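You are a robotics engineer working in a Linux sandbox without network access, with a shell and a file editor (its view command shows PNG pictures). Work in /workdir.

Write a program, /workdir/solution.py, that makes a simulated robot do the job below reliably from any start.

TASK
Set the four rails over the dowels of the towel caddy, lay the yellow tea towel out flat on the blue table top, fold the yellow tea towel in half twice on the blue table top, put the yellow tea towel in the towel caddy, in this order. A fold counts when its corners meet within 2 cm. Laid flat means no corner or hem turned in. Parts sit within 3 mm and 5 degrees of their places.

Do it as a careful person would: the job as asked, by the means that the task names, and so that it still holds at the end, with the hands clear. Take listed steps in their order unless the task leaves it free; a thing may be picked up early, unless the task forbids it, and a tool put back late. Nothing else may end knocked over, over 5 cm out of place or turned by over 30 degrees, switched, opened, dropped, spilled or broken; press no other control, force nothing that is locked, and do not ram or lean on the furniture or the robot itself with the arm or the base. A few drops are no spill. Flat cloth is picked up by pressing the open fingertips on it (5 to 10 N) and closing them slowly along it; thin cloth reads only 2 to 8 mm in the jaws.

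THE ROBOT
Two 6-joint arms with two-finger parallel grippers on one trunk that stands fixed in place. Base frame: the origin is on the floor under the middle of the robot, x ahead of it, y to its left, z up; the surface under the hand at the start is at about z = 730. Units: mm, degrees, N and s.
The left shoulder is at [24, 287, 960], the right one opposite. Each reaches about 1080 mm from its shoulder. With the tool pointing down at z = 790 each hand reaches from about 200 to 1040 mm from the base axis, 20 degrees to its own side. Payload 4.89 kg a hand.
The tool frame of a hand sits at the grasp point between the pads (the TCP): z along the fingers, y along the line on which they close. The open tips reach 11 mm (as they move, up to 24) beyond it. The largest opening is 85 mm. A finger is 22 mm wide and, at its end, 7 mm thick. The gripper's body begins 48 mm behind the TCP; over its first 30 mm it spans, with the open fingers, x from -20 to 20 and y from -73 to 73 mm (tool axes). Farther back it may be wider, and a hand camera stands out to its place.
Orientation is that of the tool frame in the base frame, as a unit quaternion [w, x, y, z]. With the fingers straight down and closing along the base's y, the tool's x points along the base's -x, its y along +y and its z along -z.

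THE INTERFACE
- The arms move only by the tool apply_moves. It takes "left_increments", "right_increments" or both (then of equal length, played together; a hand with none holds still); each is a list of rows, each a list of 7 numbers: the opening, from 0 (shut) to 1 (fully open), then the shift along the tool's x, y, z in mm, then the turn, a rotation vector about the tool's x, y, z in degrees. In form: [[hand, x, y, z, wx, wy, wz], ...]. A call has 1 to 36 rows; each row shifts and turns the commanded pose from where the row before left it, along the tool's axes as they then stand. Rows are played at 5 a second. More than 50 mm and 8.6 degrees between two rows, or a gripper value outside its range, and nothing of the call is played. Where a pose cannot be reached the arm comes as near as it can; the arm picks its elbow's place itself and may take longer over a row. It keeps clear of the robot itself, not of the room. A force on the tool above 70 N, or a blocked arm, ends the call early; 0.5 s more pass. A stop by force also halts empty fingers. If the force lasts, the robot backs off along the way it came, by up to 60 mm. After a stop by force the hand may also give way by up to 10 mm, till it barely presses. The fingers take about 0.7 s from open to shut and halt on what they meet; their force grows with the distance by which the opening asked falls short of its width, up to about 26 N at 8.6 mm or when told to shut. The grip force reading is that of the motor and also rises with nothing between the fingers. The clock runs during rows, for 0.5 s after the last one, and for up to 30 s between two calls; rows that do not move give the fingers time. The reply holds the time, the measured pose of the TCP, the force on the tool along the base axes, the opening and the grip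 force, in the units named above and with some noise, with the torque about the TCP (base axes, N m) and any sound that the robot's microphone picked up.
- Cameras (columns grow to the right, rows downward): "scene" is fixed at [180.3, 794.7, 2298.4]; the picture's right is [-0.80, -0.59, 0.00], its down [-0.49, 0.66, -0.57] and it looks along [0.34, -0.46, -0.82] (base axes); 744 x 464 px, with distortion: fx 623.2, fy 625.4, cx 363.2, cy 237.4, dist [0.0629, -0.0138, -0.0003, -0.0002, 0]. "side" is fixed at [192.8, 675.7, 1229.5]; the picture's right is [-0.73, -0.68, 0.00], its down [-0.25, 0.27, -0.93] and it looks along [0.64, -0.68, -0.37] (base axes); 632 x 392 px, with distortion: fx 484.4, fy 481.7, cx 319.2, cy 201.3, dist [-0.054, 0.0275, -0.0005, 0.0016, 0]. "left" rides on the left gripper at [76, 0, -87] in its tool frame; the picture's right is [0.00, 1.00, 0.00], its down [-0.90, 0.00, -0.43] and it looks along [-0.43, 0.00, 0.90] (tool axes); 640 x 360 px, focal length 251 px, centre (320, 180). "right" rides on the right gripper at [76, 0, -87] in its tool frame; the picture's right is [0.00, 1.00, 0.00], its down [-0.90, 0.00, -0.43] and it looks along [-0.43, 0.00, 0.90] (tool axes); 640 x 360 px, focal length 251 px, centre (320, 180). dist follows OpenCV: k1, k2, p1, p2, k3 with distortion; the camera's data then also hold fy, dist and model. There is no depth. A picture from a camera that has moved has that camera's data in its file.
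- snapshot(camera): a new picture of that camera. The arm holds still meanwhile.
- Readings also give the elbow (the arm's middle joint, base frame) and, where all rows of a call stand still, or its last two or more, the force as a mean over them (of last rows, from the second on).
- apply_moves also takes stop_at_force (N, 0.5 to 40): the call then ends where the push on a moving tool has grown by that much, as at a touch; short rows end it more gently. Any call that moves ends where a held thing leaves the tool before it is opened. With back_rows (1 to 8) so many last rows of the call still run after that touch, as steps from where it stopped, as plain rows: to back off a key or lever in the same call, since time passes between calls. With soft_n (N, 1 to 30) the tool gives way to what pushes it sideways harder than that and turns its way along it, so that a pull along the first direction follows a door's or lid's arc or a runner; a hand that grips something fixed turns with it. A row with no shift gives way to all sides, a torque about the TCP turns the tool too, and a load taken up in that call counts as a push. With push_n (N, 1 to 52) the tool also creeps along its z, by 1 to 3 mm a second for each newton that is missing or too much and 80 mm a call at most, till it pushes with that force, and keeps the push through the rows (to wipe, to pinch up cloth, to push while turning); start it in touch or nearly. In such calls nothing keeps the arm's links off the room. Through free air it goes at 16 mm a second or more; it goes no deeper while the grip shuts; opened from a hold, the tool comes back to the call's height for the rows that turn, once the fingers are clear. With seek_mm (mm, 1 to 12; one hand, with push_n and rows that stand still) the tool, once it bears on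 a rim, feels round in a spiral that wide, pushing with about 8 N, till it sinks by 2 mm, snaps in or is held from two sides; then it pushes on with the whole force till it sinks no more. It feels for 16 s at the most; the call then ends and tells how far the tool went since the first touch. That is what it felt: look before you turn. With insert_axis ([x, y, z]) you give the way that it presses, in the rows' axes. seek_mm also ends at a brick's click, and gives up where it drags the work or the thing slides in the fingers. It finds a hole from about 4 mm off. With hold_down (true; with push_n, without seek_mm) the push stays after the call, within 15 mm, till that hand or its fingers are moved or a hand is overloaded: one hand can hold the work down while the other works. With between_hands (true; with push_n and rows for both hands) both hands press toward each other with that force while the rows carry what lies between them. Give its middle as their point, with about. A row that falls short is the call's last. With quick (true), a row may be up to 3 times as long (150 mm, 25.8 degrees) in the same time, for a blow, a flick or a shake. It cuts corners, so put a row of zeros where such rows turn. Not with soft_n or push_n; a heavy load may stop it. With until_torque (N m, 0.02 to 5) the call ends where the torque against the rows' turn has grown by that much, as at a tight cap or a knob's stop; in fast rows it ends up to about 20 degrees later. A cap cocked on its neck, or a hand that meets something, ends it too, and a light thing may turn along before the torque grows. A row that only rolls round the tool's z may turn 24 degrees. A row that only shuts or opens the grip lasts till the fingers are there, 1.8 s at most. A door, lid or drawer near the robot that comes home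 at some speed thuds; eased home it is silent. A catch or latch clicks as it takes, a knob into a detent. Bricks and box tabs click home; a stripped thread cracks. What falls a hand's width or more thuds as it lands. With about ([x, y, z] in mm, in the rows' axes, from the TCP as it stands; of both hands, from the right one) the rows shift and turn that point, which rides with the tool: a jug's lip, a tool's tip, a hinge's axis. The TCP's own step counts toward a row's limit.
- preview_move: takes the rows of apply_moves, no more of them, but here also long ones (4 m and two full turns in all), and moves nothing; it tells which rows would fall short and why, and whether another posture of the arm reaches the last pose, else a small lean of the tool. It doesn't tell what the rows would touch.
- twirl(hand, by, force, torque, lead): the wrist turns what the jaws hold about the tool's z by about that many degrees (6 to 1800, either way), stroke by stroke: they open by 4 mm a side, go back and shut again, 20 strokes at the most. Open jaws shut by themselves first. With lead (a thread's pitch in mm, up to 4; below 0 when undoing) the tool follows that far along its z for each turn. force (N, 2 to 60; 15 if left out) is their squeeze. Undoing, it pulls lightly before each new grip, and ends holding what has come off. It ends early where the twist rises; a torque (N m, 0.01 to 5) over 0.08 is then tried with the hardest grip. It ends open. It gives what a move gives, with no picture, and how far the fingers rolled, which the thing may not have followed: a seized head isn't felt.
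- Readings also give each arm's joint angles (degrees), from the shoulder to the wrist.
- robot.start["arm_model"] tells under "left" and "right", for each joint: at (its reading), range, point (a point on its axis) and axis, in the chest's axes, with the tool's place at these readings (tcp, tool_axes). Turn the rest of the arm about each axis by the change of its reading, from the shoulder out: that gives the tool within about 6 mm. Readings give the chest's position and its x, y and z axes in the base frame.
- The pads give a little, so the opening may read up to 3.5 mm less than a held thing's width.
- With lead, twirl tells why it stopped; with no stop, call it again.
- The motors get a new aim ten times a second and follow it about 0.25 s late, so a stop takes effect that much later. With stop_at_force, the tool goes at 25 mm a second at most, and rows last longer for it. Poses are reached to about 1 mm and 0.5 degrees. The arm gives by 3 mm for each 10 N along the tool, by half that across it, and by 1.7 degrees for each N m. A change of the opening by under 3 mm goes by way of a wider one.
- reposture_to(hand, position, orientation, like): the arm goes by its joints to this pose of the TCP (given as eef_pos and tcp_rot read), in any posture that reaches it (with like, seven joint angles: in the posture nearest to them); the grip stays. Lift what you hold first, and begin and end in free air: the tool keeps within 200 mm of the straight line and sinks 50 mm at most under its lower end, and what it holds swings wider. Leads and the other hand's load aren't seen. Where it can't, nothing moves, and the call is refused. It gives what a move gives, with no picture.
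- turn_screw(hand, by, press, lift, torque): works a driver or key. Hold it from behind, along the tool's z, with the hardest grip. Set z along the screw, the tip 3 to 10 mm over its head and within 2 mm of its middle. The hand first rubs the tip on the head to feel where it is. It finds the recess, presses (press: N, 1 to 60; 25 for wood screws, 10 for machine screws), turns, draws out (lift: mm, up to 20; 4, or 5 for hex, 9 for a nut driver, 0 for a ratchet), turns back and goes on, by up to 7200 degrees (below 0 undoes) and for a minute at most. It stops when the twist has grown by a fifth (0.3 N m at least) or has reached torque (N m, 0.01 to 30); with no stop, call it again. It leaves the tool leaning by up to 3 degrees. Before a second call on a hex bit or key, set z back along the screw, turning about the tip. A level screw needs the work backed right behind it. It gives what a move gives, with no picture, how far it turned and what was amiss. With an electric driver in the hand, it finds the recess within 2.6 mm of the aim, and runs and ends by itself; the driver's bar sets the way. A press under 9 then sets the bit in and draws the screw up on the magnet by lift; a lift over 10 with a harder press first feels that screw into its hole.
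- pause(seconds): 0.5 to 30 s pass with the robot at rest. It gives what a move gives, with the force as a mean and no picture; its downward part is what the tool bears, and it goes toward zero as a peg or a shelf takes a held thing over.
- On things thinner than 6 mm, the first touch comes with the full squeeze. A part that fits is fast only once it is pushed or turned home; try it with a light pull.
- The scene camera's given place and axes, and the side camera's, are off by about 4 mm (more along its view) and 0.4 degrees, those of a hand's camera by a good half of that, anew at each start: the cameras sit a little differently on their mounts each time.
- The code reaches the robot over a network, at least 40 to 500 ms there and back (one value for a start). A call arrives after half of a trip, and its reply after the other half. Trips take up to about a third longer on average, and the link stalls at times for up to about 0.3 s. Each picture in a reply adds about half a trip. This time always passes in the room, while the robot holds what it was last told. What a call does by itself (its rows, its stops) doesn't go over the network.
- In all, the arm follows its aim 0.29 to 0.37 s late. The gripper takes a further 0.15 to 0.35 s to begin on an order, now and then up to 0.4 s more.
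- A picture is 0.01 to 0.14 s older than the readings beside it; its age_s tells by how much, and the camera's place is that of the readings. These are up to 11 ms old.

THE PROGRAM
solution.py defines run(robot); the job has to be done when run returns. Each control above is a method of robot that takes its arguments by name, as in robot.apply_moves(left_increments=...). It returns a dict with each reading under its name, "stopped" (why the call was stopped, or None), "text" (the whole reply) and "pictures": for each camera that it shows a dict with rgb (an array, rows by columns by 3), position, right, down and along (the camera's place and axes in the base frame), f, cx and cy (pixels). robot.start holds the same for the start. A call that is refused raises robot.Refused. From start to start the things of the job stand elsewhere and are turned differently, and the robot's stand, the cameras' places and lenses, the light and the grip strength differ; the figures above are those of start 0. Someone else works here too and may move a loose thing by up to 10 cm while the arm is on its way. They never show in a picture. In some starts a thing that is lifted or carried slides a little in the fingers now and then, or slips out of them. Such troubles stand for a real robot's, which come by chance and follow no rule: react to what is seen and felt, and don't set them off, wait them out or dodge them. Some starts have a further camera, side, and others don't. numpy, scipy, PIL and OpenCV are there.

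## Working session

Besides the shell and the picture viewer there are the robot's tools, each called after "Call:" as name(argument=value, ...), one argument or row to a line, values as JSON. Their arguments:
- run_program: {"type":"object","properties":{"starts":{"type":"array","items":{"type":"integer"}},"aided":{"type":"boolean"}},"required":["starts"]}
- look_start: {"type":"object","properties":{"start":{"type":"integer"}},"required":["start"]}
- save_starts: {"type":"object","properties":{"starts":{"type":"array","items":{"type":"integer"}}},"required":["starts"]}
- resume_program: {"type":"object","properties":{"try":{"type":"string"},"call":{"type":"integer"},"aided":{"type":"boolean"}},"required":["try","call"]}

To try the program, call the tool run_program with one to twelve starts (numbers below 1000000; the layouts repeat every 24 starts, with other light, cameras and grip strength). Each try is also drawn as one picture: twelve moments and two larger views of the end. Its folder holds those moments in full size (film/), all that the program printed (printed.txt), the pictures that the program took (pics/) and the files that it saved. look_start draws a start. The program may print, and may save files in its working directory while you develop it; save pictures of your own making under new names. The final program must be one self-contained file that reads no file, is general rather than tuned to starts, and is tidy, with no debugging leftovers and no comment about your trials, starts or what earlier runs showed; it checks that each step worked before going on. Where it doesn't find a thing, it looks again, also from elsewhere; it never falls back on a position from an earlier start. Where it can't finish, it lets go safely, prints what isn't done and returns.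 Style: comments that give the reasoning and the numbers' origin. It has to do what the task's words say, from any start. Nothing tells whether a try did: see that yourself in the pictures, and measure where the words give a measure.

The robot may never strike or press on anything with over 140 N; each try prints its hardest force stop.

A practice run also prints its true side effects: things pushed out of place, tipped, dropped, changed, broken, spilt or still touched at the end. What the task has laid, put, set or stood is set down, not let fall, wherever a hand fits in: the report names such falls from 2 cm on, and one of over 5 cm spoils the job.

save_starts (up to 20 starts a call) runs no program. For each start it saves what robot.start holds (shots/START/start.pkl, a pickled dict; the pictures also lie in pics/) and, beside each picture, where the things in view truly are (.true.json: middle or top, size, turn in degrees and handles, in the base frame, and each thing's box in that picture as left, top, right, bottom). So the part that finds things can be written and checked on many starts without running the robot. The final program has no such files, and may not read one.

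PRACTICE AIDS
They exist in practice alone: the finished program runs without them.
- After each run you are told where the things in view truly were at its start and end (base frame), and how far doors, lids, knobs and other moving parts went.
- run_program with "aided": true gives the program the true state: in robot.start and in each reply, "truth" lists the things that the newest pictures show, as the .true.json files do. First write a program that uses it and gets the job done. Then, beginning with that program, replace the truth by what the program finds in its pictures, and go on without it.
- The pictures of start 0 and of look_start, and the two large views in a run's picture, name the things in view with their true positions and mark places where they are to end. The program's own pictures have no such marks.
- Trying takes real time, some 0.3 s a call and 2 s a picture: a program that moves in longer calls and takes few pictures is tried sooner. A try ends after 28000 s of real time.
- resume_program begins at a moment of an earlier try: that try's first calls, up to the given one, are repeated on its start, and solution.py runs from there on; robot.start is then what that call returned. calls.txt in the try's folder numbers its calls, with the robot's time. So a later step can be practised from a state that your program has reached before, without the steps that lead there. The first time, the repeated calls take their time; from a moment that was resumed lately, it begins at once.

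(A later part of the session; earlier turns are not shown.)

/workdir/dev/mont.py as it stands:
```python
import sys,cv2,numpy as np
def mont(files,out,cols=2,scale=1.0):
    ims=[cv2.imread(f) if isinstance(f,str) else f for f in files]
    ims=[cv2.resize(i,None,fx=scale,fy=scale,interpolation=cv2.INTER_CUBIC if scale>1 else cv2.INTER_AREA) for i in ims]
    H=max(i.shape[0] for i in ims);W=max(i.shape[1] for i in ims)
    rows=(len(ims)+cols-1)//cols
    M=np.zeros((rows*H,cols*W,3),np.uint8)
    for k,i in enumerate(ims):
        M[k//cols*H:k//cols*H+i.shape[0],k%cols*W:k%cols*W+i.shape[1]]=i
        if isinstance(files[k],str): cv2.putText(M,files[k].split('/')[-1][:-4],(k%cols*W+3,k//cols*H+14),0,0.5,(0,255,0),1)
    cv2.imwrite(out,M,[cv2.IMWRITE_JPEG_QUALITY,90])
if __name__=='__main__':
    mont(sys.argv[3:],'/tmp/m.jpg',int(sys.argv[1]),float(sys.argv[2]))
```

Call:
run_program(
  starts=[0,1,2,11],
  aided=true,
)

```text
start 0: the program crashed; ended at 133 s after 56 calls; force stops 0; side effects: none; picture: runs/006_start0/film.png
truly, at the start (base frame, mm): caddy rail middle [716.0, -274.0, 750.0], turned -1.0 degrees; caddy rail middle [779.0, -322.0, 750.0], turned -6.0 degrees; caddy rail middle [769.0, -376.0, 750.0], turned -2.0 degrees; caddy rail middle [830.0, -499.0, 750.0], turned -11.0 degrees; yellow tea towel middle [858.0, 268.0, 754.0], its own corners [[905.0, 352.0, 733.0], [953.0, 243.0, 733.0], [889.0, 237.0, 793.0], [831.0, 342.0, 754.0]], 21% lying open; blue table top top [860.0, 10.0, 730.0], turned -90.0 degrees; towel caddy top [785.0, -125.0, 742.0], turned -90.0 degrees; towel caddy middle [785.0, -125.0, 743.0], turned -90.0 degrees
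truly, at the end (base frame, mm): caddy rail middle [716.0, -274.0, 750.0], turned -1.0 degrees; caddy rail middle [779.0, -322.0, 750.0], turned -6.0 degrees; caddy rail middle [769.0, -376.0, 750.0], turned -2.0 degrees; caddy rail middle [830.0, -499.0, 750.0], turned -11.0 degrees; yellow tea towel middle [719.0, 275.0, 732.0], its own corners [[572.0, 65.0, 715.0], [612.0, 484.0, 739.0], [863.0, 532.0, 731.0], [900.0, 41.0, 739.0]], 84% lying open; blue table top top [860.0, 10.0, 730.0], turned -90.0 degrees; towel caddy top [785.0, -125.0, 742.0], turned -90.0 degrees; towel caddy middle [785.0, -125.0, 743.0], turned -90.0 degrees
00. 489. 765.] -> [598.3, 481.6, 761.5] F [0.3, -23.7, 3.2] w 4.3 t 123.7 
move right [600.  39. 765.] -> [599.9, 47.0, 765.4] F [1.8, 24.8, 1.5] w 2.7 t 123.7 
TOWEL [[596.0, 47.0, 740.0], [605.0, 482.0, 738.0], [864.0, 531.0, 731.0], [903.0, 38.0, 739.0]] 0.83 756.0 [307, 435, 264, 495]
   TEXT ["left hand out of reach, approached as far as the arm can: row 1 (row 1: the arm can't take that pose from this posture; short by 0.0 mm and 3.0 degrees)", "right hand out of reach, approached as far as the arm can: row 1 (row 1: the arm can't take that pose from this posture; short by 0.0 mm and 3.0 degrees)"]
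move left [600. 489. 765.] -> [599.1, 476.4, 761.8] F [-0.7, -0.2, -0.2] w 51.2 t 127.8 
move right [600.  39. 765.] -> [600.4, 53.8, 766.9] F [-0.4, 0.3, 0.3] w 51.8 t 127.8 
move left [600. 489. 865.] -> [597.0, 495.5, 860.3] F [-0.7, -0.8, 0.4] w 51.2 t 129.4 
move right [600.  39. 865.] -> [599.2, 31.5, 862.3] F [0.1, -0.3, -0.2] w 51.8 t 129.4 
SHORT time: 132.5
left_eef_pos: [597.0, 495.4, 860.2]
left_tcp_rot: [0.003, 0.011, 1.0, -0.025]
left_contact_force: [-0.3, -0.9, -0.3]
left_torque: [-0.01, 0.02, -0.01]
left_grip_width: 51.2
left_grip_force: 0.0
left_joint angles: [-23.6, 18.2, 0.0, 113.4, 130.7, 87.3, -24.8]
left_elbow: [186.1, 464.1, 1363.5]
right_eef_pos: [558.6, -346.4, 976.1]
right_tcp_rot: [0.004, 0.0, 1.0, 0.03]
right_contact_force: [-0.1, -0.4, 0.5]
right_torque: [-0.04, 0.01, 0.0]
right_grip_width: 51.8
right_grip_force: 0.0
right_joint angles: [-8.8, 3.6, 0.0, 111.6, 115.2, 86.5, -8.8]
right_elbow: [87.9, -417.7, 1384.8]
right joints allow a turn about the tool's z of: [180.0, -160.0]
chest position: [-0.0, -0.1, 960.1]
chest axes: [[1.0, -0.0001, 0.0], [0.0001, 1.0, 0.0], [0.0, 0.0, 1.0]]
Traceback (most recent call last):
  File "solution.py", line 119, in run
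    b.go('right',[560,y0-330,1000],DOWN)
    ~~~~^^^^^^^^^^^^^^^^^^^^^^^^^^^^^^^^
  File "solution.py", line 49, in go
    def go(s,h,p=None,R=None,g=None,**kw): return s.move({h:(p,R,g)},**kw)
                                                  ~~~~~~^^^^^^^^^^^^^^^^^^
  File "solution.py", line 43, in move
    if short: print('SHORT',rep['text']); raise RuntimeError('short')
                                          ^^^^^^^^^^^^^^^^^^^^^^^^^^^
RuntimeError: short

start 1: the program crashed; ended at 61 s after 28 calls; force stops 0; side effects: tc towel is still touched; picture: runs/006_start1/film.png
truly, at the start (base frame, mm): caddy rail middle [797.0, -193.0, 750.0], turned 0.0 degrees; caddy rail middle [757.0, -230.0, 750.0], turned -2.0 degrees; caddy rail middle [775.0, -413.0, 750.0], turned -39.0 degrees; caddy rail middle [794.0, -295.0, 750.0], turned -1.0 degrees; yellow tea towel middle [823.0, 409.0, 753.0], its own corners [[873.0, 494.0, 731.0], [917.0, 377.0, 732.0], [849.0, 350.0, 805.0], [769.0, 504.0, 731.0]], 23% lying open; blue table top top [860.0, 110.0, 730.0], turned -90.0 degrees; towel caddy top [785.0, -25.0, 742.0], turned -90.0 degrees; towel caddy middle [785.0, -25.0, 743.0], turned -90.0 degrees
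truly, at the end (base frame, mm): caddy rail middle [797.0, -193.0, 750.0], turned 0.0 degrees; caddy rail middle [757.0, -230.0, 750.0], turned -2.0 degrees; caddy rail middle [775.0, -413.0, 750.0], turned -39.0 degrees; caddy rail middle [794.0, -295.0, 750.0], turned -1.0 degrees; yellow tea towel middle [748.0, 487.0, 865.0], its own corners [[727.0, 417.0, 733.0], [714.0, 495.0, 1007.0], [702.0, 462.0, 823.0], [730.0, 431.0, 731.0]], 12% lying open; blue table top top [860.0, 110.0, 730.0], turned -90.0 degrees; towel caddy top [785.0, -25.0, 742.0], turned -90.0 degrees; towel caddy middle [785.0, -25.0, 743.0], turned -90.0 degrees
 F [-0.7, 0.3, -0.1] w 2.0 t 50.5 
move left [ 700.  179. 1390.] -> [700.1, 181.0, 1387.2] F [0.8, -0.5, 0.1] w 2.0 t 53.1 
TOWEL [[713.0, 154.0, 957.0], [717.0, 153.0, 1303.0], [753.0, 138.0, 1120.0], [669.0, 162.0, 890.0]] 0.11 1387.0 [81, 346, 187, 246]
move left [ 720.  499. 1100.] -> [719.8, 501.5, 1097.6] F [0.4, 1.0, -1.0] w 2.0 t 56.5 
move right [600. 159. 950.] -> [600.4, 158.9, 950.4] F [-0.4, 0.2, 0.2] w 85.1 t 59.3 
TOWEL [[727.0, 417.0, 733.0], [714.0, 495.0, 1008.0], [702.0, 462.0, 824.0], [730.0, 431.0, 731.0]] 0.12 1088.0 [14, 286, 187, 102]
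   TEXT ['right hand out of reach, approached as far as the arm can: row 4 (row 4: joint 3 at its end (1 is at the shoulder); short by 24.0 mm and 0.0 degrees)']
SHORT time: 61.3
left_eef_pos: [720.0, 501.5, 1096.5]
left_tcp_rot: [-0.001, 0.002, 1.0, -0.002]
left_contact_force: [0.1, 0.5, -0.4]
left_torque: [-0.01, 0.03, 0.03]
left_grip_width: 2.0
left_grip_force: 32.0
left_joint angles: [-18.7, 22.1, 0.0, 70.0, 92.0, 89.8, -18.9]
left_elbow: [216.1, 466.0, 1354.7]
right_eef_pos: [648.9, 269.0, 904.6]
right_tcp_rot: [0.002, 0.001, 1.0, 0.001]
right_contact_force: [0.2, -0.2, -0.6]
right_torque: [-0.01, 0.02, -0.02]
right_grip_width: 45.4
right_grip_force: 0.1
right_joint angles: [41.0, 76.2, 0.0, 1.3, 77.7, 90.0, 41.1]
right_elbow: [366.3, -144.7, 1061.1]
right hand out of reach, approached as far as the arm can: row 4 (row 4: joint 3 at its end (1 is at the shoulder); short by 24.0 mm and 0.0 degrees)
right joints allow a turn about the tool's z of: [130.0, -210.0]
chest position: [0.2, -0.2, 960.0]
chest axes: [[1.0, 0.0001, -0.0001], [-0.0001, 1.0, 0.0], [0.0001, 0.0, 1.0]]
Traceback (most recent call last):
  File "solution.py", line 102, in run
    pinch(b,'right',P+d*22,R)
    ~~~~~^^^^^^^^^^^^^^^^^^^^
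  File "solution.py", line 70, in pinch
    b.go(h,[p[0],p[1],830],R,g)
    ~~~~^^^^^^^^^^^^^^^^^^^^^^^
  File "solution.py", line 49, in go
    def go(s,h,p=None,R=None,g=None,**kw): return s.move({h:(p,R,g)},**kw)
                                                  ~~~~~~^^^^^^^^^^^^^^^^^^
  File "solution.py", line 43, in move
    if short: print('SHORT',rep['text']); raise RuntimeError('short')
                                          ^^^^^^^^^^^^^^^^^^^^^^^^^^^
RuntimeError: short

start 2: the program crashed; ended at 67 s after 28 calls; force stops 0; side effects: tc towel is still touched; picture: runs/006_start2/film.png
truly, at the start (base frame, mm): caddy rail middle [828.0, -200.0, 750.0], turned -1.0 degrees; caddy rail middle [716.0, -438.0, 750.0], turned 167.0 degrees; caddy rail middle [762.0, -257.0, 750.0], turned -10.0 degrees; caddy rail middle [782.0, -336.0, 750.0], turned 168.0 degrees; yellow tea towel middle [746.0, 408.0, 753.0], its own corners [[792.0, 498.0, 731.0], [849.0, 373.0, 732.0], [791.0, 370.0, 792.0], [696.0, 488.0, 734.0]], 22% lying open; blue table top top [860.0, 110.0, 730.0], turned -90.0 degrees; towel caddy top [785.0, -25.0, 742.0], turned -90.0 degrees; towel caddy middle [785.0, -25.0, 743.0], turned -90.0 degrees
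truly, at the end (base frame, mm): caddy rail middle [828.0, -200.0, 750.0], turned -1.0 degrees; caddy rail middle [716.0, -438.0, 750.0], turned 167.0 degrees; caddy rail middle [762.0, -257.0, 750.0], turned -10.0 degrees; caddy rail middle [782.0, -336.0, 750.0], turned 168.0 degrees; yellow tea towel middle [718.0, 485.0, 873.0], its own corners [[689.0, 391.0, 738.0], [734.0, 468.0, 966.0], [710.0, 471.0, 904.0], [678.0, 414.0, 743.0]], 16% lying open; blue table top top [860.0, 110.0, 730.0], turned -90.0 degrees; towel caddy top [785.0, -25.0, 742.0], turned -90.0 degrees; towel caddy middle [785.0, -25.0, 743.0], turned -90.0 degrees
348.8, 1096.1] F [-0.6, 0.0, -0.3] w 2.1 t 56.2 
move left [ 700.  179. 1390.] -> [698.8, 177.9, 1387.8] F [-0.2, 0.6, -0.6] w 2.1 t 58.8 
TOWEL [[717.0, 157.0, 930.0], [738.0, 130.0, 1268.0], [719.0, 153.0, 1189.0], [714.0, 192.0, 895.0]] 0.12 1379.0 [50, 340, 84, 297]
move left [ 720.  499. 1100.] -> [720.8, 497.7, 1098.7] F [-0.8, -1.2, -1.0] w 2.1 t 62.1 
move right [600. 159. 950.] -> [602.3, 159.6, 952.1] F [-0.3, -0.3, -0.2] w 85.1 t 64.9 
TOWEL [[689.0, 391.0, 738.0], [735.0, 468.0, 966.0], [710.0, 471.0, 904.0], [678.0, 414.0, 743.0]] 0.16 1092.0 [26, 245, 67, 174]
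   TEXT ['right hand out of reach, approached as far as the arm can: row 4 (row 4: joint 3 at its end (1 is at the shoulder); short by 19.0 mm and 0.0 degrees)']
SHORT time: 67.0
left_eef_pos: [721.0, 497.3, 1098.3]
left_tcp_rot: [0.0, -0.001, 1.0, 0.0]
left_contact_force: [-0.1, -0.2, 0.3]
left_torque: [-0.01, 0.01, 0.02]
left_grip_width: 2.1
left_grip_force: 41.2
left_joint angles: [-18.3, 22.1, 0.0, 69.8, 91.9, 90.0, -18.2]
left_elbow: [215.4, 463.7, 1353.8]
right_eef_pos: [636.0, 281.8, 896.6]
right_tcp_rot: [0.001, 0.0, 1.0, 0.001]
right_contact_force: [0.1, -0.1, 0.7]
right_torque: [-0.01, -0.01, 0.0]
right_grip_width: 45.3
right_grip_force: 0.0
right_joint angles: [42.1, 76.9, 0.0, 1.1, 78.1, 90.0, 42.2]
right_elbow: [362.4, -137.0, 1058.0]
right hand out of reach, approached as far as the arm can: row 4 (row 4: joint 3 at its end (1 is at the shoulder); short by 19.0 mm and 0.0 degrees)
right joints allow a turn about the tool's z of: [130.0, -210.0]
chest position: [0.2, 0.1, 959.9]
chest axes: [[1.0, 0.0001, 0.0], [-0.0001, 1.0, 0.0], [0.0, 0.0, 1.0]]
Traceback (most recent call last):
  File "solution.py", line 102, in run
    pinch(b,'right',P+d*22,R)
    ~~~~~^^^^^^^^^^^^^^^^^^^^
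  File "solution.py", line 70, in pinch
    b.go(h,[p[0],p[1],830],R,g)
    ~~~~^^^^^^^^^^^^^^^^^^^^^^^
  File "solution.py", line 49, in go
    def go(s,h,p=None,R=None,g=None,**kw): return s.move({h:(p,R,g)},**kw)
                                                  ~~~~~~^^^^^^^^^^^^^^^^^^
  File "solution.py", line 43, in move
    if short: print('SHORT',rep['text']); raise RuntimeError('short')
                                          ^^^^^^^^^^^^^^^^^^^^^^^^^^^
RuntimeError: short

start 11: the program ran to its end; ended at 136 s after 58 calls; force stops 0; side effects: none; picture: runs/006_start11/film.png
truly, at the start (base frame, mm): caddy rail middle [723.0, -421.0, 750.0], turned -7.0 degrees; caddy rail middle [873.0, -634.0, 750.0], turned 171.0 degrees; caddy rail middle [803.0, -486.0, 750.0], turned -1.0 degrees; caddy rail middle [881.0, -564.0, 750.0], turned 8.0 degrees; yellow tea towel middle [815.0, 99.0, 753.0], its own corners [[890.0, 170.0, 731.0], [897.0, 36.0, 732.0], [846.0, 59.0, 768.0], [785.0, 203.0, 731.0]], 25% lying open; blue table top top [860.0, -90.0, 730.0], turned -90.0 degrees; towel caddy top [785.0, -225.0, 742.0], turned -90.0 degrees; tea towel middle [350.0, -968.0, 915.0], its own corners [[192.0, -843.0, 913.0], [193.0, -848.0, 915.0], [200.0, -847.0, 916.0], [205.0, -847.0, 918.0]], 26% lying open
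truly, at the end (base frame, mm): caddy rail middle [723.0, -421.0, 750.0], turned -7.0 degrees; caddy rail middle [873.0, -634.0, 750.0], turned 171.0 degrees; caddy rail middle [803.0, -486.0, 750.0], turned -1.0 degrees; caddy rail middle [881.0, -564.0, 750.0], turned 8.0 degrees; yellow tea towel middle [762.0, 369.0, 745.0], its own corners [[618.0, 420.0, 739.0], [896.0, 274.0, 731.0], [823.0, 306.0, 738.0], [849.0, 375.0, 776.0]], 27% lying open; blue table top top [860.0, -90.0, 730.0], turned -90.0 degrees; towel caddy top [785.0, -225.0, 742.0], turned -90.0 degrees; towel caddy middle [785.0, -225.0, 743.0], turned -90.0 degrees
9.0, 731.0], [801.0, 291.0, 731.0], [622.0, 362.0, 733.0]] 0.38 770.0 [313, 379, 193, 193]
move left [921. 451. 950.] -> [920.3, 450.4, 945.2] F [0.2, 0.1, 0.8] w 85.1 t 98.7 
move left [904.7 436.3 830. ] -> [903.4, 435.7, 825.5] F [0.1, -0.8, -0.1] w 45.2 t 100.5 
move left [904.7 436.3 765. ] -> [902.0, 435.9, 760.4] F [0.1, 0.4, 0.0] w 45.2 t 101.8 
   TEXT ["stopped in row 3 (left hand): the force on the tool changed by as much as was asked; the commanded pose now lies on the row's line, as far along as the tool got"]
move left [904.7 436.3 735. ] -> [902.8, 435.7, 753.5] F [0.6, 0.1, 2.1] w 45.2 t 103.4 stopped in row 3 (left hand): the force on the tool changed by as much
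pinch [903.0, 435.6, 756.4] [1.3, -0.6, 7.4] 5.6 112.5 None
move left [903.  435.6 796.4] -> [903.5, 436.3, 793.1] F [-0.2, 0.6, 0.4] w 2.3 t 114.3 
move left [ 800.  319. 1150.] -> [800.6, 319.3, 1146.9] F [0.4, 1.1, -0.8] w 2.0 t 117.3 
move right [ 780.  -81. 1150.] -> [779.0, -83.1, 1145.3] F [0.0, 0.1, 0.1] w 0.7 t 117.3 
move left [ 900.  389. 1150.] -> [899.7, 388.3, 1146.7] F [0.5, 0.1, -1.2] w 2.0 t 119.0 
move right [ 900.  -61. 1150.] -> [899.4, -63.5, 1144.7] F [0.9, 1.0, 0.8] w 0.7 t 119.0 
TOWEL [[914.0, 395.0, 1102.0], [891.0, 261.0, 731.0], [837.0, 298.0, 739.0], [927.0, 370.0, 832.0]] 0.19 1133.0 [271, 395, 66, 148]
move left [ 900.  389. 1090.] -> [899.5, 388.2, 1086.9] F [0.0, 0.5, -0.6] w 2.0 t 121.0 
move right [ 900.  -61. 1090.] -> [900.0, -63.7, 1083.6] F [0.4, -1.2, -0.7] w 0.7 t 121.0 
move left [600. 389. 765.] -> [600.8, 389.4, 763.5] F [0.9, -1.1, 5.3] w 2.0 t 124.3 
move right [600. -61. 765.] -> [597.9, -60.2, 760.2] F [0.2, 0.5, -0.4] w 0.7 t 124.3 
TOWEL [[609.0, 408.0, 732.0], [896.0, 274.0, 731.0], [822.0, 306.0, 738.0], [847.0, 374.0, 778.0]] 0.26 782.0 [245, 317, 81, 83]
move left [600. 389. 765.] -> [600.6, 389.5, 763.9] F [-0.1, 0.2, 0.7] w 51.3 t 127.6 
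move right [600. -61. 765.] -> [598.2, -60.2, 760.5] F [-0.5, 0.1, 1.0] w 51.4 t 127.6 
move left [600. 389. 865.] -> [599.5, 389.7, 862.4] F [-0.2, 0.4, -0.5] w 51.3 t 129.2 
move right [600. -61. 865.] -> [598.4, -61.6, 860.7] F [-0.1, 0.1, -0.3] w 51.4 t 129.2 
move right [ 560. -431. 1000.] -> [559.2, -432.6, 992.0] F [0.3, -0.3, -0.4] w 51.4 t 132.1 
move left [ 680.  219. 1250.] -> [679.4, 215.5, 1246.3] F [0.2, 1.1, 0.3] w 85.3 t 135.3 
TOWEL [[618.0, 420.0, 739.0], [896.0, 274.0, 731.0], [823.0, 306.0, 738.0], [849.0, 375.0, 776.0]] 0.27 780.0 [238, 314, 80, 83]
real 262.3069326877594
```

```bash
cd /workdir; grep -E "TOWEL|pinch" runs/006_start0/printed.txt | cut -c1-200;  grep -E "TOWEL|pinch" runs/006_start11/printed.txt | cut -c1-200; python3 dev/mont.py 3 0.8 $(ls runs/006_start0/pics/*.png | grep -v 000_) $(ls runs/006_start1/pics/*.png | grep -v 000_| head -3)
```

```text
pinch [857.8, 267.6, 759.0] [0.2, -1.5, 6.5] 8.1 16.4 None
TOWEL [[744.0, 93.0, 1090.0], [823.0, 117.0, 1069.0], [800.0, 29.0, 1046.0], [716.0, 116.0, 1242.0]] 0.11 1332.0 [156, 85, 94, 230]
TOWEL [[702.0, 479.0, 731.0], [814.0, 472.0, 731.0], [821.0, 353.0, 731.0], [682.0, 625.0, 731.0]] 0.21 793.0 [147, 112, 119, 305]
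pinch [813.9, 375.5, 755.4] [-0.5, 0.0, 8.2] 2.5 51.0 None
TOWEL [[698.0, 34.0, 806.0], [702.0, 131.0, 1089.0], [705.0, 73.0, 1362.0], [656.0, 77.0, 920.0]] 0.08 1385.0 [129, 299, 279, 445]
TOWEL [[711.0, 125.0, 739.0], [748.0, 449.0, 780.0], [715.0, 400.0, 1072.0], [656.0, 303.0, 737.0]] 0.19 1087.0 [186, 329, 298, 354]
pinch [711.2, 147.9, 755.6] [1.0, -0.3, 6.9] 2.0 77.2 None
TOWEL [[863.0, -78.0, 1070.0], [887.0, 273.0, 864.0], [856.0, 479.0, 1072.0], [864.0, 95.0, 827.0]] 0.15 1090.0 [298, 408, 294, 456]
TOWEL [[617.0, -73.0, 813.0], [834.0, 261.0, 731.0], [611.0, 453.0, 746.0], [848.0, 93.0, 737.0]] 0.49 827.0 [294, 407, 295, 431]
pinch [815.0, 252.5, 755.7] [-2.1, 0.0, 7.7] 6.4 111.2 None
TOWEL [[911.0, 54.0, 1124.0], [908.0, 484.0, 1125.0], [843.0, 492.0, 814.0], [921.0, 17.0, 835.0]] 0.16 1148.0 [292, 430, 318, 482]
TOWEL [[596.0, 47.0, 740.0], [605.0, 482.0, 738.0], [864.0, 531.0, 731.0], [903.0, 38.0, 739.0]] 0.83 756.0 [307, 435, 264, 495]
pinch [814.5, 98.0, 757.9] [-0.2, -0.3, 7.5] 6.7 16.5 None
TOWEL [[767.0, 13.0, 1029.0], [843.0, -34.0, 1162.0], [847.0, -87.0, 1161.0], [756.0, -58.0, 1036.0]] 0.12 1336.0 [72, 160, 53, 157]
TOWEL [[753.0, 337.0, 731.0], [791.0, 371.0, 731.0], [829.0, 395.0, 764.0], [722.0, 280.0, 731.0]] 0.2 801.0 [65, 51, 56, 161]
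pinch [726.3, 302.6, 755.4] [1.1, 0.6, 6.4] 2.3 48.4 None
TOWEL [[761.0, -36.0, 1090.0], [742.0, -32.0, 795.0], [627.0, 9.0, 912.0], [711.0, -29.0, 1367.0]] 0.13 1387.0 [282, 296, 169, 464]
TOWEL [[768.0, 263.0, 773.0], [771.0, 58.0, 731.0], [701.0, 242.0, 740.0], [718.0, 299.0, 1073.0]] 0.26 1084.0 [306, 209, 197, 338]
pinch [771.4, 79.6, 755.3] [-0.9, -2.2, 7.7] 1.2 77.8 None
TOWEL [[947.0, 340.0, 774.0], [782.0, 99.0, 731.0], [806.0, 287.0, 742.0], [857.0, 377.0, 1071.0]] 0.26 1083.0 [313, 295, 190, 345]
TOWEL [[921.0, 451.0, 756.0], [782.0, 99.0, 731.0], [801.0, 291.0, 731.0], [622.0, 362.0, 733.0]] 0.38 770.0 [313, 379, 193, 193]
pinch [903.0, 435.6, 756.4] [1.3, -0.6, 7.4] 5.6 112.5 None
TOWEL [[914.0, 395.0, 1102.0], [891.0, 261.0, 731.0], [837.0, 298.0, 739.0], [927.0, 370.0, 832.0]] 0.19 1133.0 [271, 395, 66, 148]
TOWEL [[609.0, 408.0, 732.0], [896.0, 274.0, 731.0], [822.0, 306.0, 738.0], [847.0, 374.0, 778.0]] 0.26 782.0 [245, 317, 81, 83]
TOWEL [[618.0, 420.0, 739.0], [896.0, 274.0, 731.0], [823.0, 306.0, 738.0], [849.0, 375.0, 776.0]] 0.27 780.0 [238, 314, 80, 83]
```

View /tmp/m.jpg

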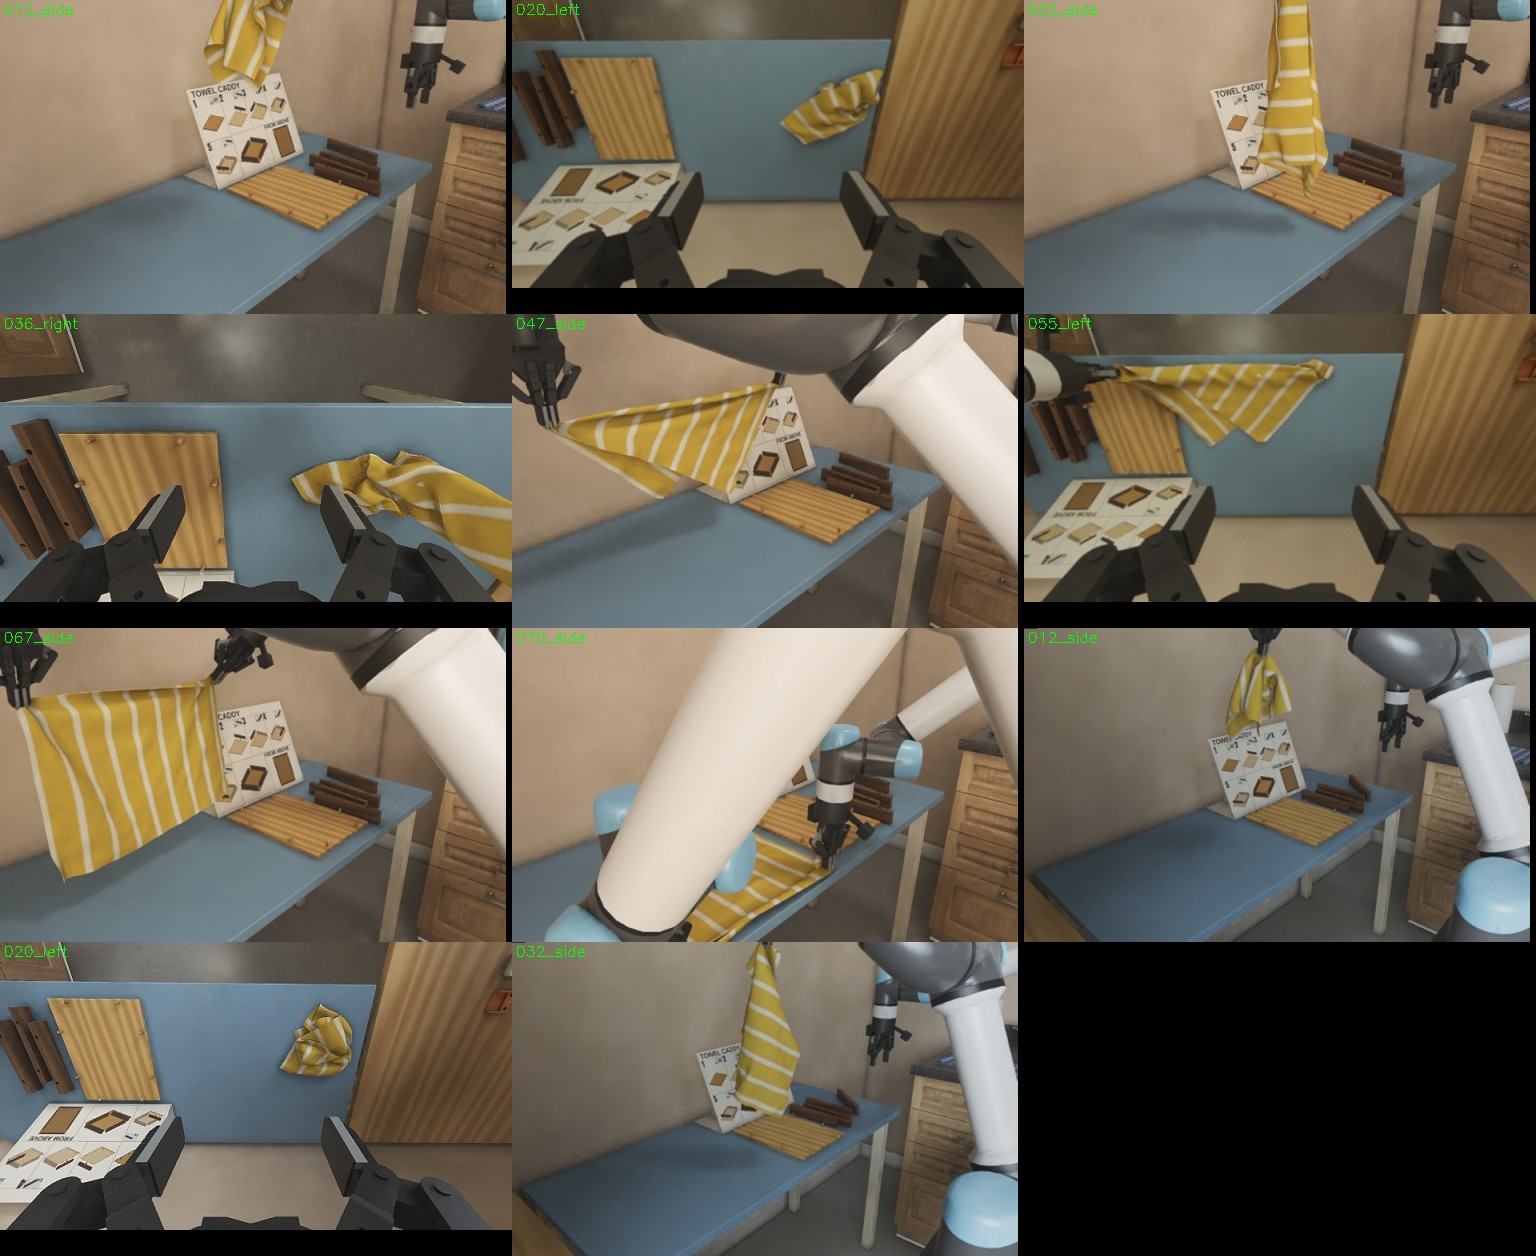

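```bash
cd /workdir; sed -n 44,56p runs/006_start0/calls.txt | tr '\n' ';'; cat > dev/p1_motion.py <<'E'
import numpy as np
import cv2
from scipy import ndimage, optimize
from scipy.spatial.transform import Rotation

HANDS = ("left", "right")
DOWN = np.diag([-1.0, 1.0, -1.0])      # fingers down, closing along the base's y
UP = np.array([0.0, 0.0, 1.0])
FULL_OPENING = 85.0


class Trouble(Exception):
    """A step did not work; the caller looks again and tries anew."""


class Slipped(Trouble):
    """What a hand held has left it."""


def unit(v):
    v = np.asarray(v, float)
    return v / np.linalg.norm(v)


def turn(axis, degrees):
    return Rotation.from_rotvec(unit(axis) * degrees, degrees=True).as_matrix()


def heading(v):
    return np.degrees(np.arctan2(v[1], v[0]))


def direction(degrees):
    return np.array([np.cos(np.radians(degrees)), np.sin(np.radians(degrees))])


def wrap(degrees, period=360.0):
    return (degrees + period / 2) % period - period / 2


def at(xy, z):
    return np.array([xy[0], xy[1], z], float)


def facing(yaw, tilt=0.0):
    """Tool down with its camera looking along `yaw`, then tipped that way about the closing line."""
    return turn(UP, yaw) @ turn([0, 1, 0], -tilt) @ DOWN


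class Arms:
    """Absolute moves for both hands on top of the robot's relative rows."""

    def __init__(self, robot):
        self.robot = robot
        self.now = dict(robot.start)
        self.aim = {h: self.pose(h) for h in HANDS}
        self.opening = {h: FULL_OPENING if self.width(h) > 20 else 0.0 for h in HANDS}
        chest = np.array(self.now["chest position"])
        self.base = {"left": np.array([60., 420, 960]), "right": np.array([60., -420, 960])}

    def pose(self, hand):
        w, x, y, z = self.now[hand + "_tcp_rot"]
        return np.array(self.now[hand + "_eef_pos"]), Rotation.from_quat([x, y, z, w]).as_matrix()

    def width(self, hand):
        return self.now[hand + "_grip_width"]

    def force(self, hand):
        return np.array(self.now[hand + "_contact_force"])

    def stretch(self, hand, p, R):
        """How far upper arm and forearm (817 mm together) must reach for this pose."""
        side = 1 if hand == "right" else -1
        wrist = np.asarray(p) - 242 * R[:, 2] - self.base[hand]
        plane = np.arctan2(wrist[1], wrist[0]) - side * np.arcsin(134 / np.hypot(*wrist[:2]))
        across = np.array([-np.sin(plane), np.cos(plane), 0])
        return np.linalg.norm(wrist - side * 134 * across - 100 * unit(np.cross(R[:, 2], across)))

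    def lean(self, hand, p, R=DOWN, axis=None, limit=795):
        """R, tipped outward (about `axis`, if given) just as far as reaching p calls for."""
        out = np.asarray(p) - self.base[hand]
        outward = np.array([out[1], -out[0], 0.0])
        axis = outward if axis is None else axis * np.sign(axis @ outward)
        choices = [turn(axis, t) @ R for t in range(0, 88, 3)]
        reach = np.array([self.stretch(hand, p, c) for c in choices])
        return choices[int(np.argmax(reach <= max(limit, reach.min())))]

    def send(self, rows, **options):
        reply = self.robot.apply_moves(**{h + "_increments": r for h, r in rows.items()}, **options)
        self.now.update(reply)
        return reply

    def rows(self, routes, step):
        rows = {h: [] for h in routes}
        state = {h: (*self.aim[h], self.opening[h]) for h in routes}
        for leg in zip(*routes.values()):
            legs, count = {}, 1
            for h, goal in zip(routes, leg):
                goal = list(goal) + [None] * (3 - len(goal))
                p, R, opening = (old if new is None else new for old, new in zip(state[h], goal))
                spin = Rotation.from_matrix(state[h][1].T @ R).as_rotvec(degrees=True)
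                shift = np.asarray(p, float) - state[h][0]
                legs[h] = (shift, spin, state[h][1], opening)
                count = max(count, int(np.ceil(np.linalg.norm(shift) / step)), int(np.ceil(np.linalg.norm(spin) / 8.4)))
                state[h] = (np.asarray(p, float), R, opening)
            for h, (shift, spin, R, opening) in legs.items():
                for _ in range(count):
                    rows[h].append([float(v) for v in (opening / FULL_OPENING, *(R.T @ shift / count), *(spin / count))])
                    R = R @ Rotation.from_rotvec(spin / count, degrees=True).as_matrix()
        return rows, state

    def follow(self, routes, step=48.0, rest=1, **options):
        """Play waypoints (position, orientation, opening; None keeps one) for one or both hands."""
        rows, goal = self.rows(routes, step)
        for h in rows:
            rows[h] += [[rows[h][-1][0]] + [0.0] * 6] * rest
            self.opening[h] = goal[h][2]
        for first in range(0, len(next(iter(rows.values()))), 36):
            reply = self.send({h: r[first:first + 36] for h, r in rows.items()}, **options)
            short = "out of reach" in reply["text"]
            if reply["stopped"] or short:
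                break
        for h in routes:
            settled = rest and np.linalg.norm(self.force(h)) < 2.5
            self.aim[h] = self.pose(h) if settled or short or reply["stopped"] or "push_n" in options else goal[h][:2]
            LOG(h, np.round(goal[h][0], 1), reply[h + "_eef_pos"], reply[h + "_contact_force"], reply[h + "_grip_width"], reply["time"], (reply["stopped"] or "")[:80])
        why = reply["stopped"] or ""
        if short:
            raise Trouble([line for line in reply["text"].split("\n") if "out of reach" in line][0])
        if "left the tool" in why:
            raise Slipped(why)
        if why and "as much as was asked" not in why:
            raise Trouble(why)
        return bool(why)

    def go(self, hand, p=None, R=None, opening=None, **options):
        return self.follow({hand: [(p, R, opening)]}, **options)
E
cat > dev/xlib.py <<'E'
import time
def LOG(*a): print('  .',*a)
Z=730
def things(a,name): return [t for t in a.now['truth'] if t['name']==name]
def snap(a,c):
    r=a.robot.snapshot(camera=c); a.now.update(r); return r['pictures'][c]
def tw(a,c='scene'):
    snap(a,c); t=things(a,'yellow tea towel')
    if not t: snap(a,'scene'); t=things(a,'yellow tea towel')
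    t=t[0]; C=np.array(t['own_corners']); print('TOWEL',C.astype(int).tolist(),t['lies_open'],t['top_z'],[round(np.linalg.norm(C[i]-C[i-1])) for i in range(4)],'call',N[0]); return C
N=[0]
class Count:
    def __init__(s,r): s.r=r; s.start=r.start; s.Refused=r.Refused
    def __getattr__(s,k):
        def f(**kw):
            N[0]+=1; return getattr(s.r,k)(**kw)
        return f
def pinch(a,spots,w=40,force=7,rows=3,lift=40):
    a.follow({h:[(at(p,840),R,w),(at(p,768),)] for h,(p,R) in spots.items()})
    for h,(p,R) in spots.items():
        a.go(h,at(p,735),step=6,stop_at_force=4,rest=0)
        a.follow({h:[(None,None,w*(1-i/rows)) for i in range(rows+1)]},push_n=force)
        a.go(h,a.aim[h][0]+[0,0,8])
    a.follow({h:[(a.aim[h][0]+[0,0,lift],)] for h in spots})
    print('PINCH',[a.width(h) for h in spots])
def drag(a,h,p,q,R=DOWN,force=4,w=0):
    R=a.lean(h,at(p,750),R)
    a.follow({h:[(at(p,840),R,w),(at(p,768),)]})
    a.go(h,at(p,735),step=6,stop_at_force=3,rest=0)
    a.go(h,at(q,a.aim[h][0][2]),step=10,push_n=force)
    a.go(h,a.aim[h][0]+[0,0,60])
E
cat > dev/ex5.py <<'E'
def run(robot):
    a=Arms(Count(robot)); y0=-1
    def B(pl,pr,Rl=DOWN,Rr=DOWN,**k): return a.follow({'left':[(pl,a.lean('left',pl,Rl))],'right':[(pr,a.lean('right',pr,Rr))]},**k)
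    tw(a,'left'); snap(a,'right')
    Rl=a.aim['left'][1];Rr=a.aim['right'][1]
    B([930,y0+480,1100],[930,y0+60,1100])
    B([930,y0+480,1050],[930,y0+60,1050])
    B([640,y0+480,765],[640,y0+60,765],facing(0,30),facing(0,30),step=30); tw(a,'left')
    a.follow({h:[(None,None,50),(a.aim[h][0]+[-40,0,30],),(a.aim[h][0]+[-40,0,130],)] for h in HANDS})
    a.follow({'right':[([560,y0-330,1000],DOWN)],'left':[([660,y0+280,1200],DOWN,85)]})
    C=tw(a,'left')
    for i in range(2):
      for c in C:
        m=C.mean(0); d=unit((c-m)[:2])
        h='left'
        drag(a,h,c[:2]-d*45,c[:2]-d*20)
      a.go('left',[660,y0+280,1200],DOWN,85);C=tw(a,'left')
      break
E
cat dev/p1_motion.py dev/xlib.py dev/ex5.py > solution.py; grep -n TOWEL runs/006_start0/printed.txt | cut -c1-30; ls runs/006_start0/pics | tr '\n' ' '; grep -n snapshot runs/006_start0/calls.txt
```

```text
44 101.5 s apply_moves;45 103.2 s apply_moves;46 111.2 s apply_moves;47 113.2 s apply_moves;48 116.2 s apply_moves;49 118.2 s apply_moves;50 118.6 s snapshot;51 120.2 s apply_moves;52 123.7 s apply_moves;53 124.1 s snapshot;54 127.8 s apply_moves;55 129.4 s apply_moves;56 132.5 s apply_moves;10:TOWEL [[744.0, 93.0, 1090.0
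16:TOWEL [[702.0, 479.0, 731.0
26:TOWEL [[698.0, 34.0, 806.0]
29:TOWEL [[711.0, 125.0, 739.0
40:TOWEL [[863.0, -78.0, 1070.
48:TOWEL [[617.0, -73.0, 813.0
60:TOWEL [[911.0, 54.0, 1124.0
65:TOWEL [[596.0, 47.0, 740.0]
000_left.json 000_left.png 000_right.json 000_right.png 000_scene.json 000_scene.png 000_side.json 000_side.png 012_side.json 012_side.png 020_left.json 020_left.png 032_side.json 032_side.png 036_right.json 036_right.png 047_side.json 047_side.png 055_left.json 055_left.png 067_side.json 067_side.png 070_side.json 070_side.png 9:9 23.9 s snapshot
15:15 39.4 s snapshot
24:24 58.5 s snapshot
27:27 66.3 s snapshot
35:35 83.2 s snapshot
41:41 95.2 s snapshot
50:50 118.6 s snapshot
53:53 124.1 s snapshot
```

Call:
resume_program(
  try="runs/006_start0",
  call=48,
  aided=true,
)

```text
start 0: the program ran to its end; ended at 173 s after 27 calls; force stops 0; side effects: none; picture: runs/007_start0/film.png
truly, at the start (base frame, mm): caddy rail middle [716.0, -274.0, 750.0], turned -1.0 degrees; caddy rail middle [779.0, -322.0, 750.0], turned -6.0 degrees; caddy rail middle [769.0, -376.0, 750.0], turned -2.0 degrees; caddy rail middle [830.0, -499.0, 750.0], turned -11.0 degrees; yellow tea towel middle [858.0, 268.0, 754.0], its own corners [[905.0, 352.0, 733.0], [953.0, 243.0, 733.0], [889.0, 237.0, 793.0], [831.0, 342.0, 754.0]], 21% lying open; blue table top top [860.0, 10.0, 730.0], turned -90.0 degrees; towel caddy top [785.0, -125.0, 742.0], turned -90.0 degrees; towel caddy middle [785.0, -125.0, 743.0], turned -90.0 degrees
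truly, at the end (base frame, mm): caddy rail middle [716.0, -274.0, 750.0], turned -1.0 degrees; caddy rail middle [779.0, -322.0, 750.0], turned -6.0 degrees; caddy rail middle [769.0, -376.0, 750.0], turned -2.0 degrees; caddy rail middle [830.0, -499.0, 750.0], turned -11.0 degrees; yellow tea towel middle [780.0, 274.0, 731.0], its own corners [[628.0, 20.0, 733.0], [585.0, 489.0, 743.0], [928.0, 537.0, 731.0], [978.0, 46.0, 740.0]], 99% lying open; blue table top top [860.0, 10.0, 730.0], turned -90.0 degrees; towel caddy top [785.0, -125.0, 742.0], turned -90.0 degrees; towel caddy middle [785.0, -125.0, 743.0], turned -90.0 degrees
049.7] [0.4, 0.1, 0.0] 2.5 121.1 
  . left [640. 479. 765.] [637.5, 479.4, 767.0] [0.3, -6.3, 0.6] 2.9 125.2 
  . right [640.  59. 765.] [640.3, 60.4, 766.2] [0.4, 5.3, 0.4] 2.5 125.2 
TOWEL [[650, 60, 742], [655, 479, 750], [916, 522, 731], [952, 31, 739]] 0.81 768.0 [303, 419, 265, 492] call 6
  . left [600. 479. 895.] [597.7, 482.9, 898.4] [-0.5, -0.9, -0.1] 49.9 130.3 
  . right [600.  59. 895.] [600.7, 59.6, 895.6] [0.1, 0.1, -0.1] 50.3 130.3 
  . right [ 560. -331. 1000.] [556.6, -329.0, 1003.0] [0.2, 0.0, -0.2] 50.3 133.5 
  . left [ 660.  279. 1200.] [662.3, 277.4, 1198.1] [0.0, 0.3, -0.6] 85.1 133.5 
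TOWEL [[640, 40, 731], [640, 477, 768], [916, 522, 731], [952, 31, 739]] 0.85 774.0 [312, 439, 282, 492] call 9
  . left [664.4  77.8 768. ] [664.4, 79.0, 768.1] [0.0, 0.1, 0.1] 0.0 137.5 
  . left [664.4  77.8 735. ] [665.4, 78.0, 755.2] [0.4, 0.0, 2.1] 0.0 139.3 stopped in row 5 (left hand): the force on the tool changed by as much as was as
  . left [650.9  56.8 755.2] [650.4, 56.7, 755.2] [0.6, 0.4, 5.3] 0.0 141.2 
  . left [650.4  56.7 815.2] [650.3, 56.0, 814.8] [-0.2, 0.5, -0.3] 0.0 142.9 
  . left [665.8 440.2 768. ] [665.4, 440.7, 768.8] [-0.4, -0.3, -0.8] 0.0 146.3 
  . left [665.8 440.2 735. ] [666.1, 440.5, 755.4] [-0.4, -0.4, 1.5] 0.0 148.3 stopped in row 5 (left hand): the force on the tool changed by as much as was as
  . left [651.5 460.6 755.4] [652.6, 460.4, 755.0] [-0.3, -1.3, 3.7] 0.0 150.1 
  . left [652.6 460.4 815. ] [651.8, 459.9, 813.5] [0.2, 0.4, -1.2] 0.0 151.7 
  . left [895.7 481.9 768. ] [895.5, 483.6, 768.2] [0.0, 0.5, 0.1] 0.0 154.5 
  . left [895.7 481.9 735. ] [895.7, 481.7, 755.6] [0.1, 0.6, 2.3] 0.0 156.4 stopped in row 4 (left hand): the force on the tool changed by as much as was as
  . left [907.  504.2 755.6] [907.0, 504.0, 755.4] [-0.8, -1.2, 3.9] 0.0 158.4 
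  . left [907.  504.  815.4] [907.5, 503.1, 814.3] [0.0, -0.1, 0.1] 0.0 160.0 
  . left [926.3  67.9 768. ] [923.7, 67.6, 766.0] [0.2, 0.2, 0.0] 0.0 163.7 
  . left [926.3  67.9 735. ] [924.2, 68.7, 756.3] [0.3, -0.8, 1.2] 0.0 165.4 stopped in row 4 (left hand): the force on the tool changed by as much as was as
  . left [940.6  47.4 756.3] [940.1, 47.5, 756.3] [-0.5, 0.8, 2.6] 0.0 167.3 
  . left [940.1  47.5 816.3] [938.8, 47.5, 814.1] [0.2, 0.5, -0.3] 0.0 169.0 
  . left [ 660.  279. 1200.] [661.5, 279.7, 1200.6] [-0.3, 0.2, -0.1] 84.8 172.6 
TOWEL [[628, 20, 733], [585, 489, 743], [928, 537, 731], [978, 46, 740]] 0.99 745.0 [351, 471, 347, 494] call 27
```

```bash
cd /workdir; d=$(ls -d runs/* | tail -1); echo $d; grep -E "TOWEL|PINCH" $d/printed.txt; python3 dev/mont.py 2 1 $(ls $d/pics/*.png | tail -6)
```

```text
runs/007_start0
TOWEL [[784, 19, 1121], [804, 421, 1123], [776, 461, 825], [841, -9, 825]] 0.18 1140.0 [303, 403, 302, 474] call 1
TOWEL [[650, 60, 742], [655, 479, 750], [916, 522, 731], [952, 31, 739]] 0.81 768.0 [303, 419, 265, 492] call 6
TOWEL [[640, 40, 731], [640, 477, 768], [916, 522, 731], [952, 31, 739]] 0.85 774.0 [312, 439, 282, 492] call 9
TOWEL [[628, 20, 733], [585, 489, 743], [928, 537, 731], [978, 46, 740]] 0.99 745.0 [351, 471, 347, 494] call 27
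```

View /tmp/m.jpg

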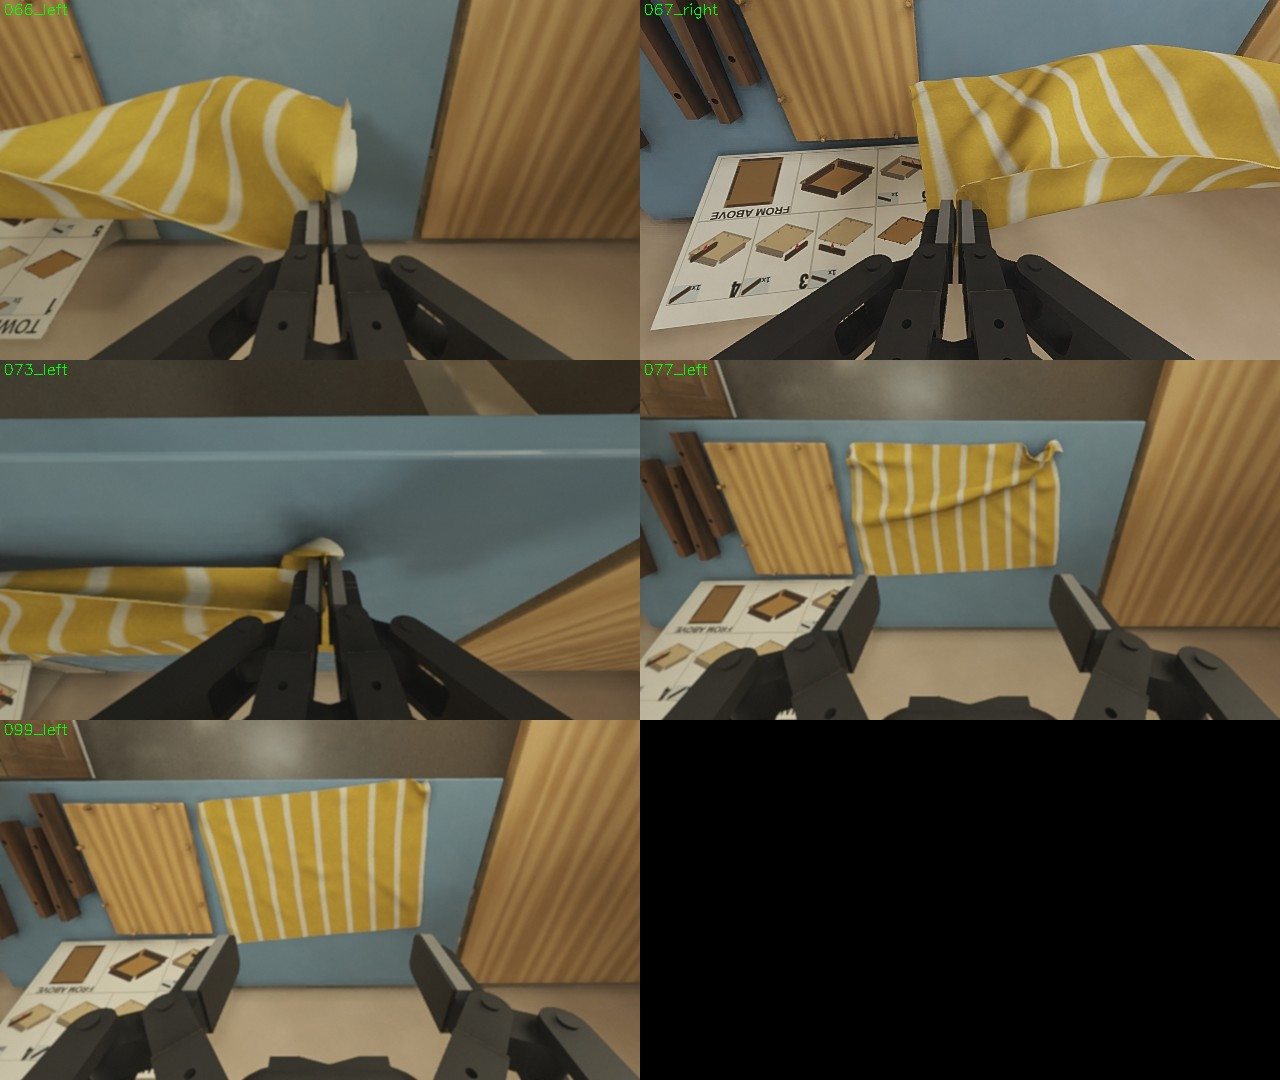

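```bash
cd /workdir; tail -2 runs/007_start0/calls.txt; cat > dev/ex6.py <<'E'
def run(robot):
    a=Arms(Count(robot)); y0=-1
    C=tw(a,'left')
    drag(a,'left',[900,500],[915,530])
    drag(a,'left',[660,70],[645,85])
    a.go('left',[640,470,860],DOWN,85); C=tw(a,'left')
    a.go('left',[660,y0+280,1200],DOWN,85);C=tw(a,'left')
    nr,nl,fl,fr=C[:,:2]
    u=unit(fr+fl-nr-nl); v=np.array([-u[1],u[0]]); yaw=heading(u)
    R={'left':facing(yaw-90),'right':facing(yaw+90)}
    P={'right':nr+v*20+u*10,'left':nl-v*20+u*10}
    pinch(a,{h:(P[h],R[h]) for h in HANDS},w=40,lift=25); tw(a,'left'); snap(a,'right')
    a.follow({h:[(at(P[h]-u*120,790),)] for h in HANDS},step=25); C=tw(a,'left'); snap(a,'right')
    nr,nl,fl,fr=C[:,:2]
    Q={'right':fr+v*20-u*15,'left':fl-v*20-u*15}
    S={h:a.aim[h][0][:2] for h in HANDS}
    a.follow({h:[(at(S[h]+(Q[h]-S[h])*f,z),) for f,z in((0.2,850),(0.5,885),(0.8,830),(1,765))] for h in HANDS},step=25)
    tw(a,'left'); snap(a,'right'); snap(a,'side')
    a.follow({h:[(None,None,25)] for h in HANDS}); tw(a,'left')
    a.follow({h:[(at(Q[h]+u*45,762),),(at(Q[h]+u*45,850),)] for h in HANDS},step=15)
    a.follow({'right':[([560,y0-330,1000],DOWN)],'left':[([600,y0+280,1100],DOWN,85)]})
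    C=tw(a,'left')
E
cat dev/p1_motion.py dev/xlib.py dev/ex6.py > solution.py
cat > dev/last.sh <<'E'
cd /workdir; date; d=$(ls -d runs/* | tail -1); echo $d; grep -E "TOWEL|PINCH" $d/printed.txt; python3 dev/mont.py ${2:-3} ${3:-0.8} $(ls $d/pics/*.png | tail -$1)
E
```

```text
74 172.6 s apply_moves
75 173.0 s snapshot
```

```bash
cd /workdir; sed -i 's/^def LOG.*/LOGS=[]\ndef LOG(*a): open("moves.log","a").write(" ".join(map(str,a))+"\\n")/' dev/xlib.py; cat dev/p1_motion.py dev/xlib.py dev/ex6.py > solution.py
```

```text
(no output)
```

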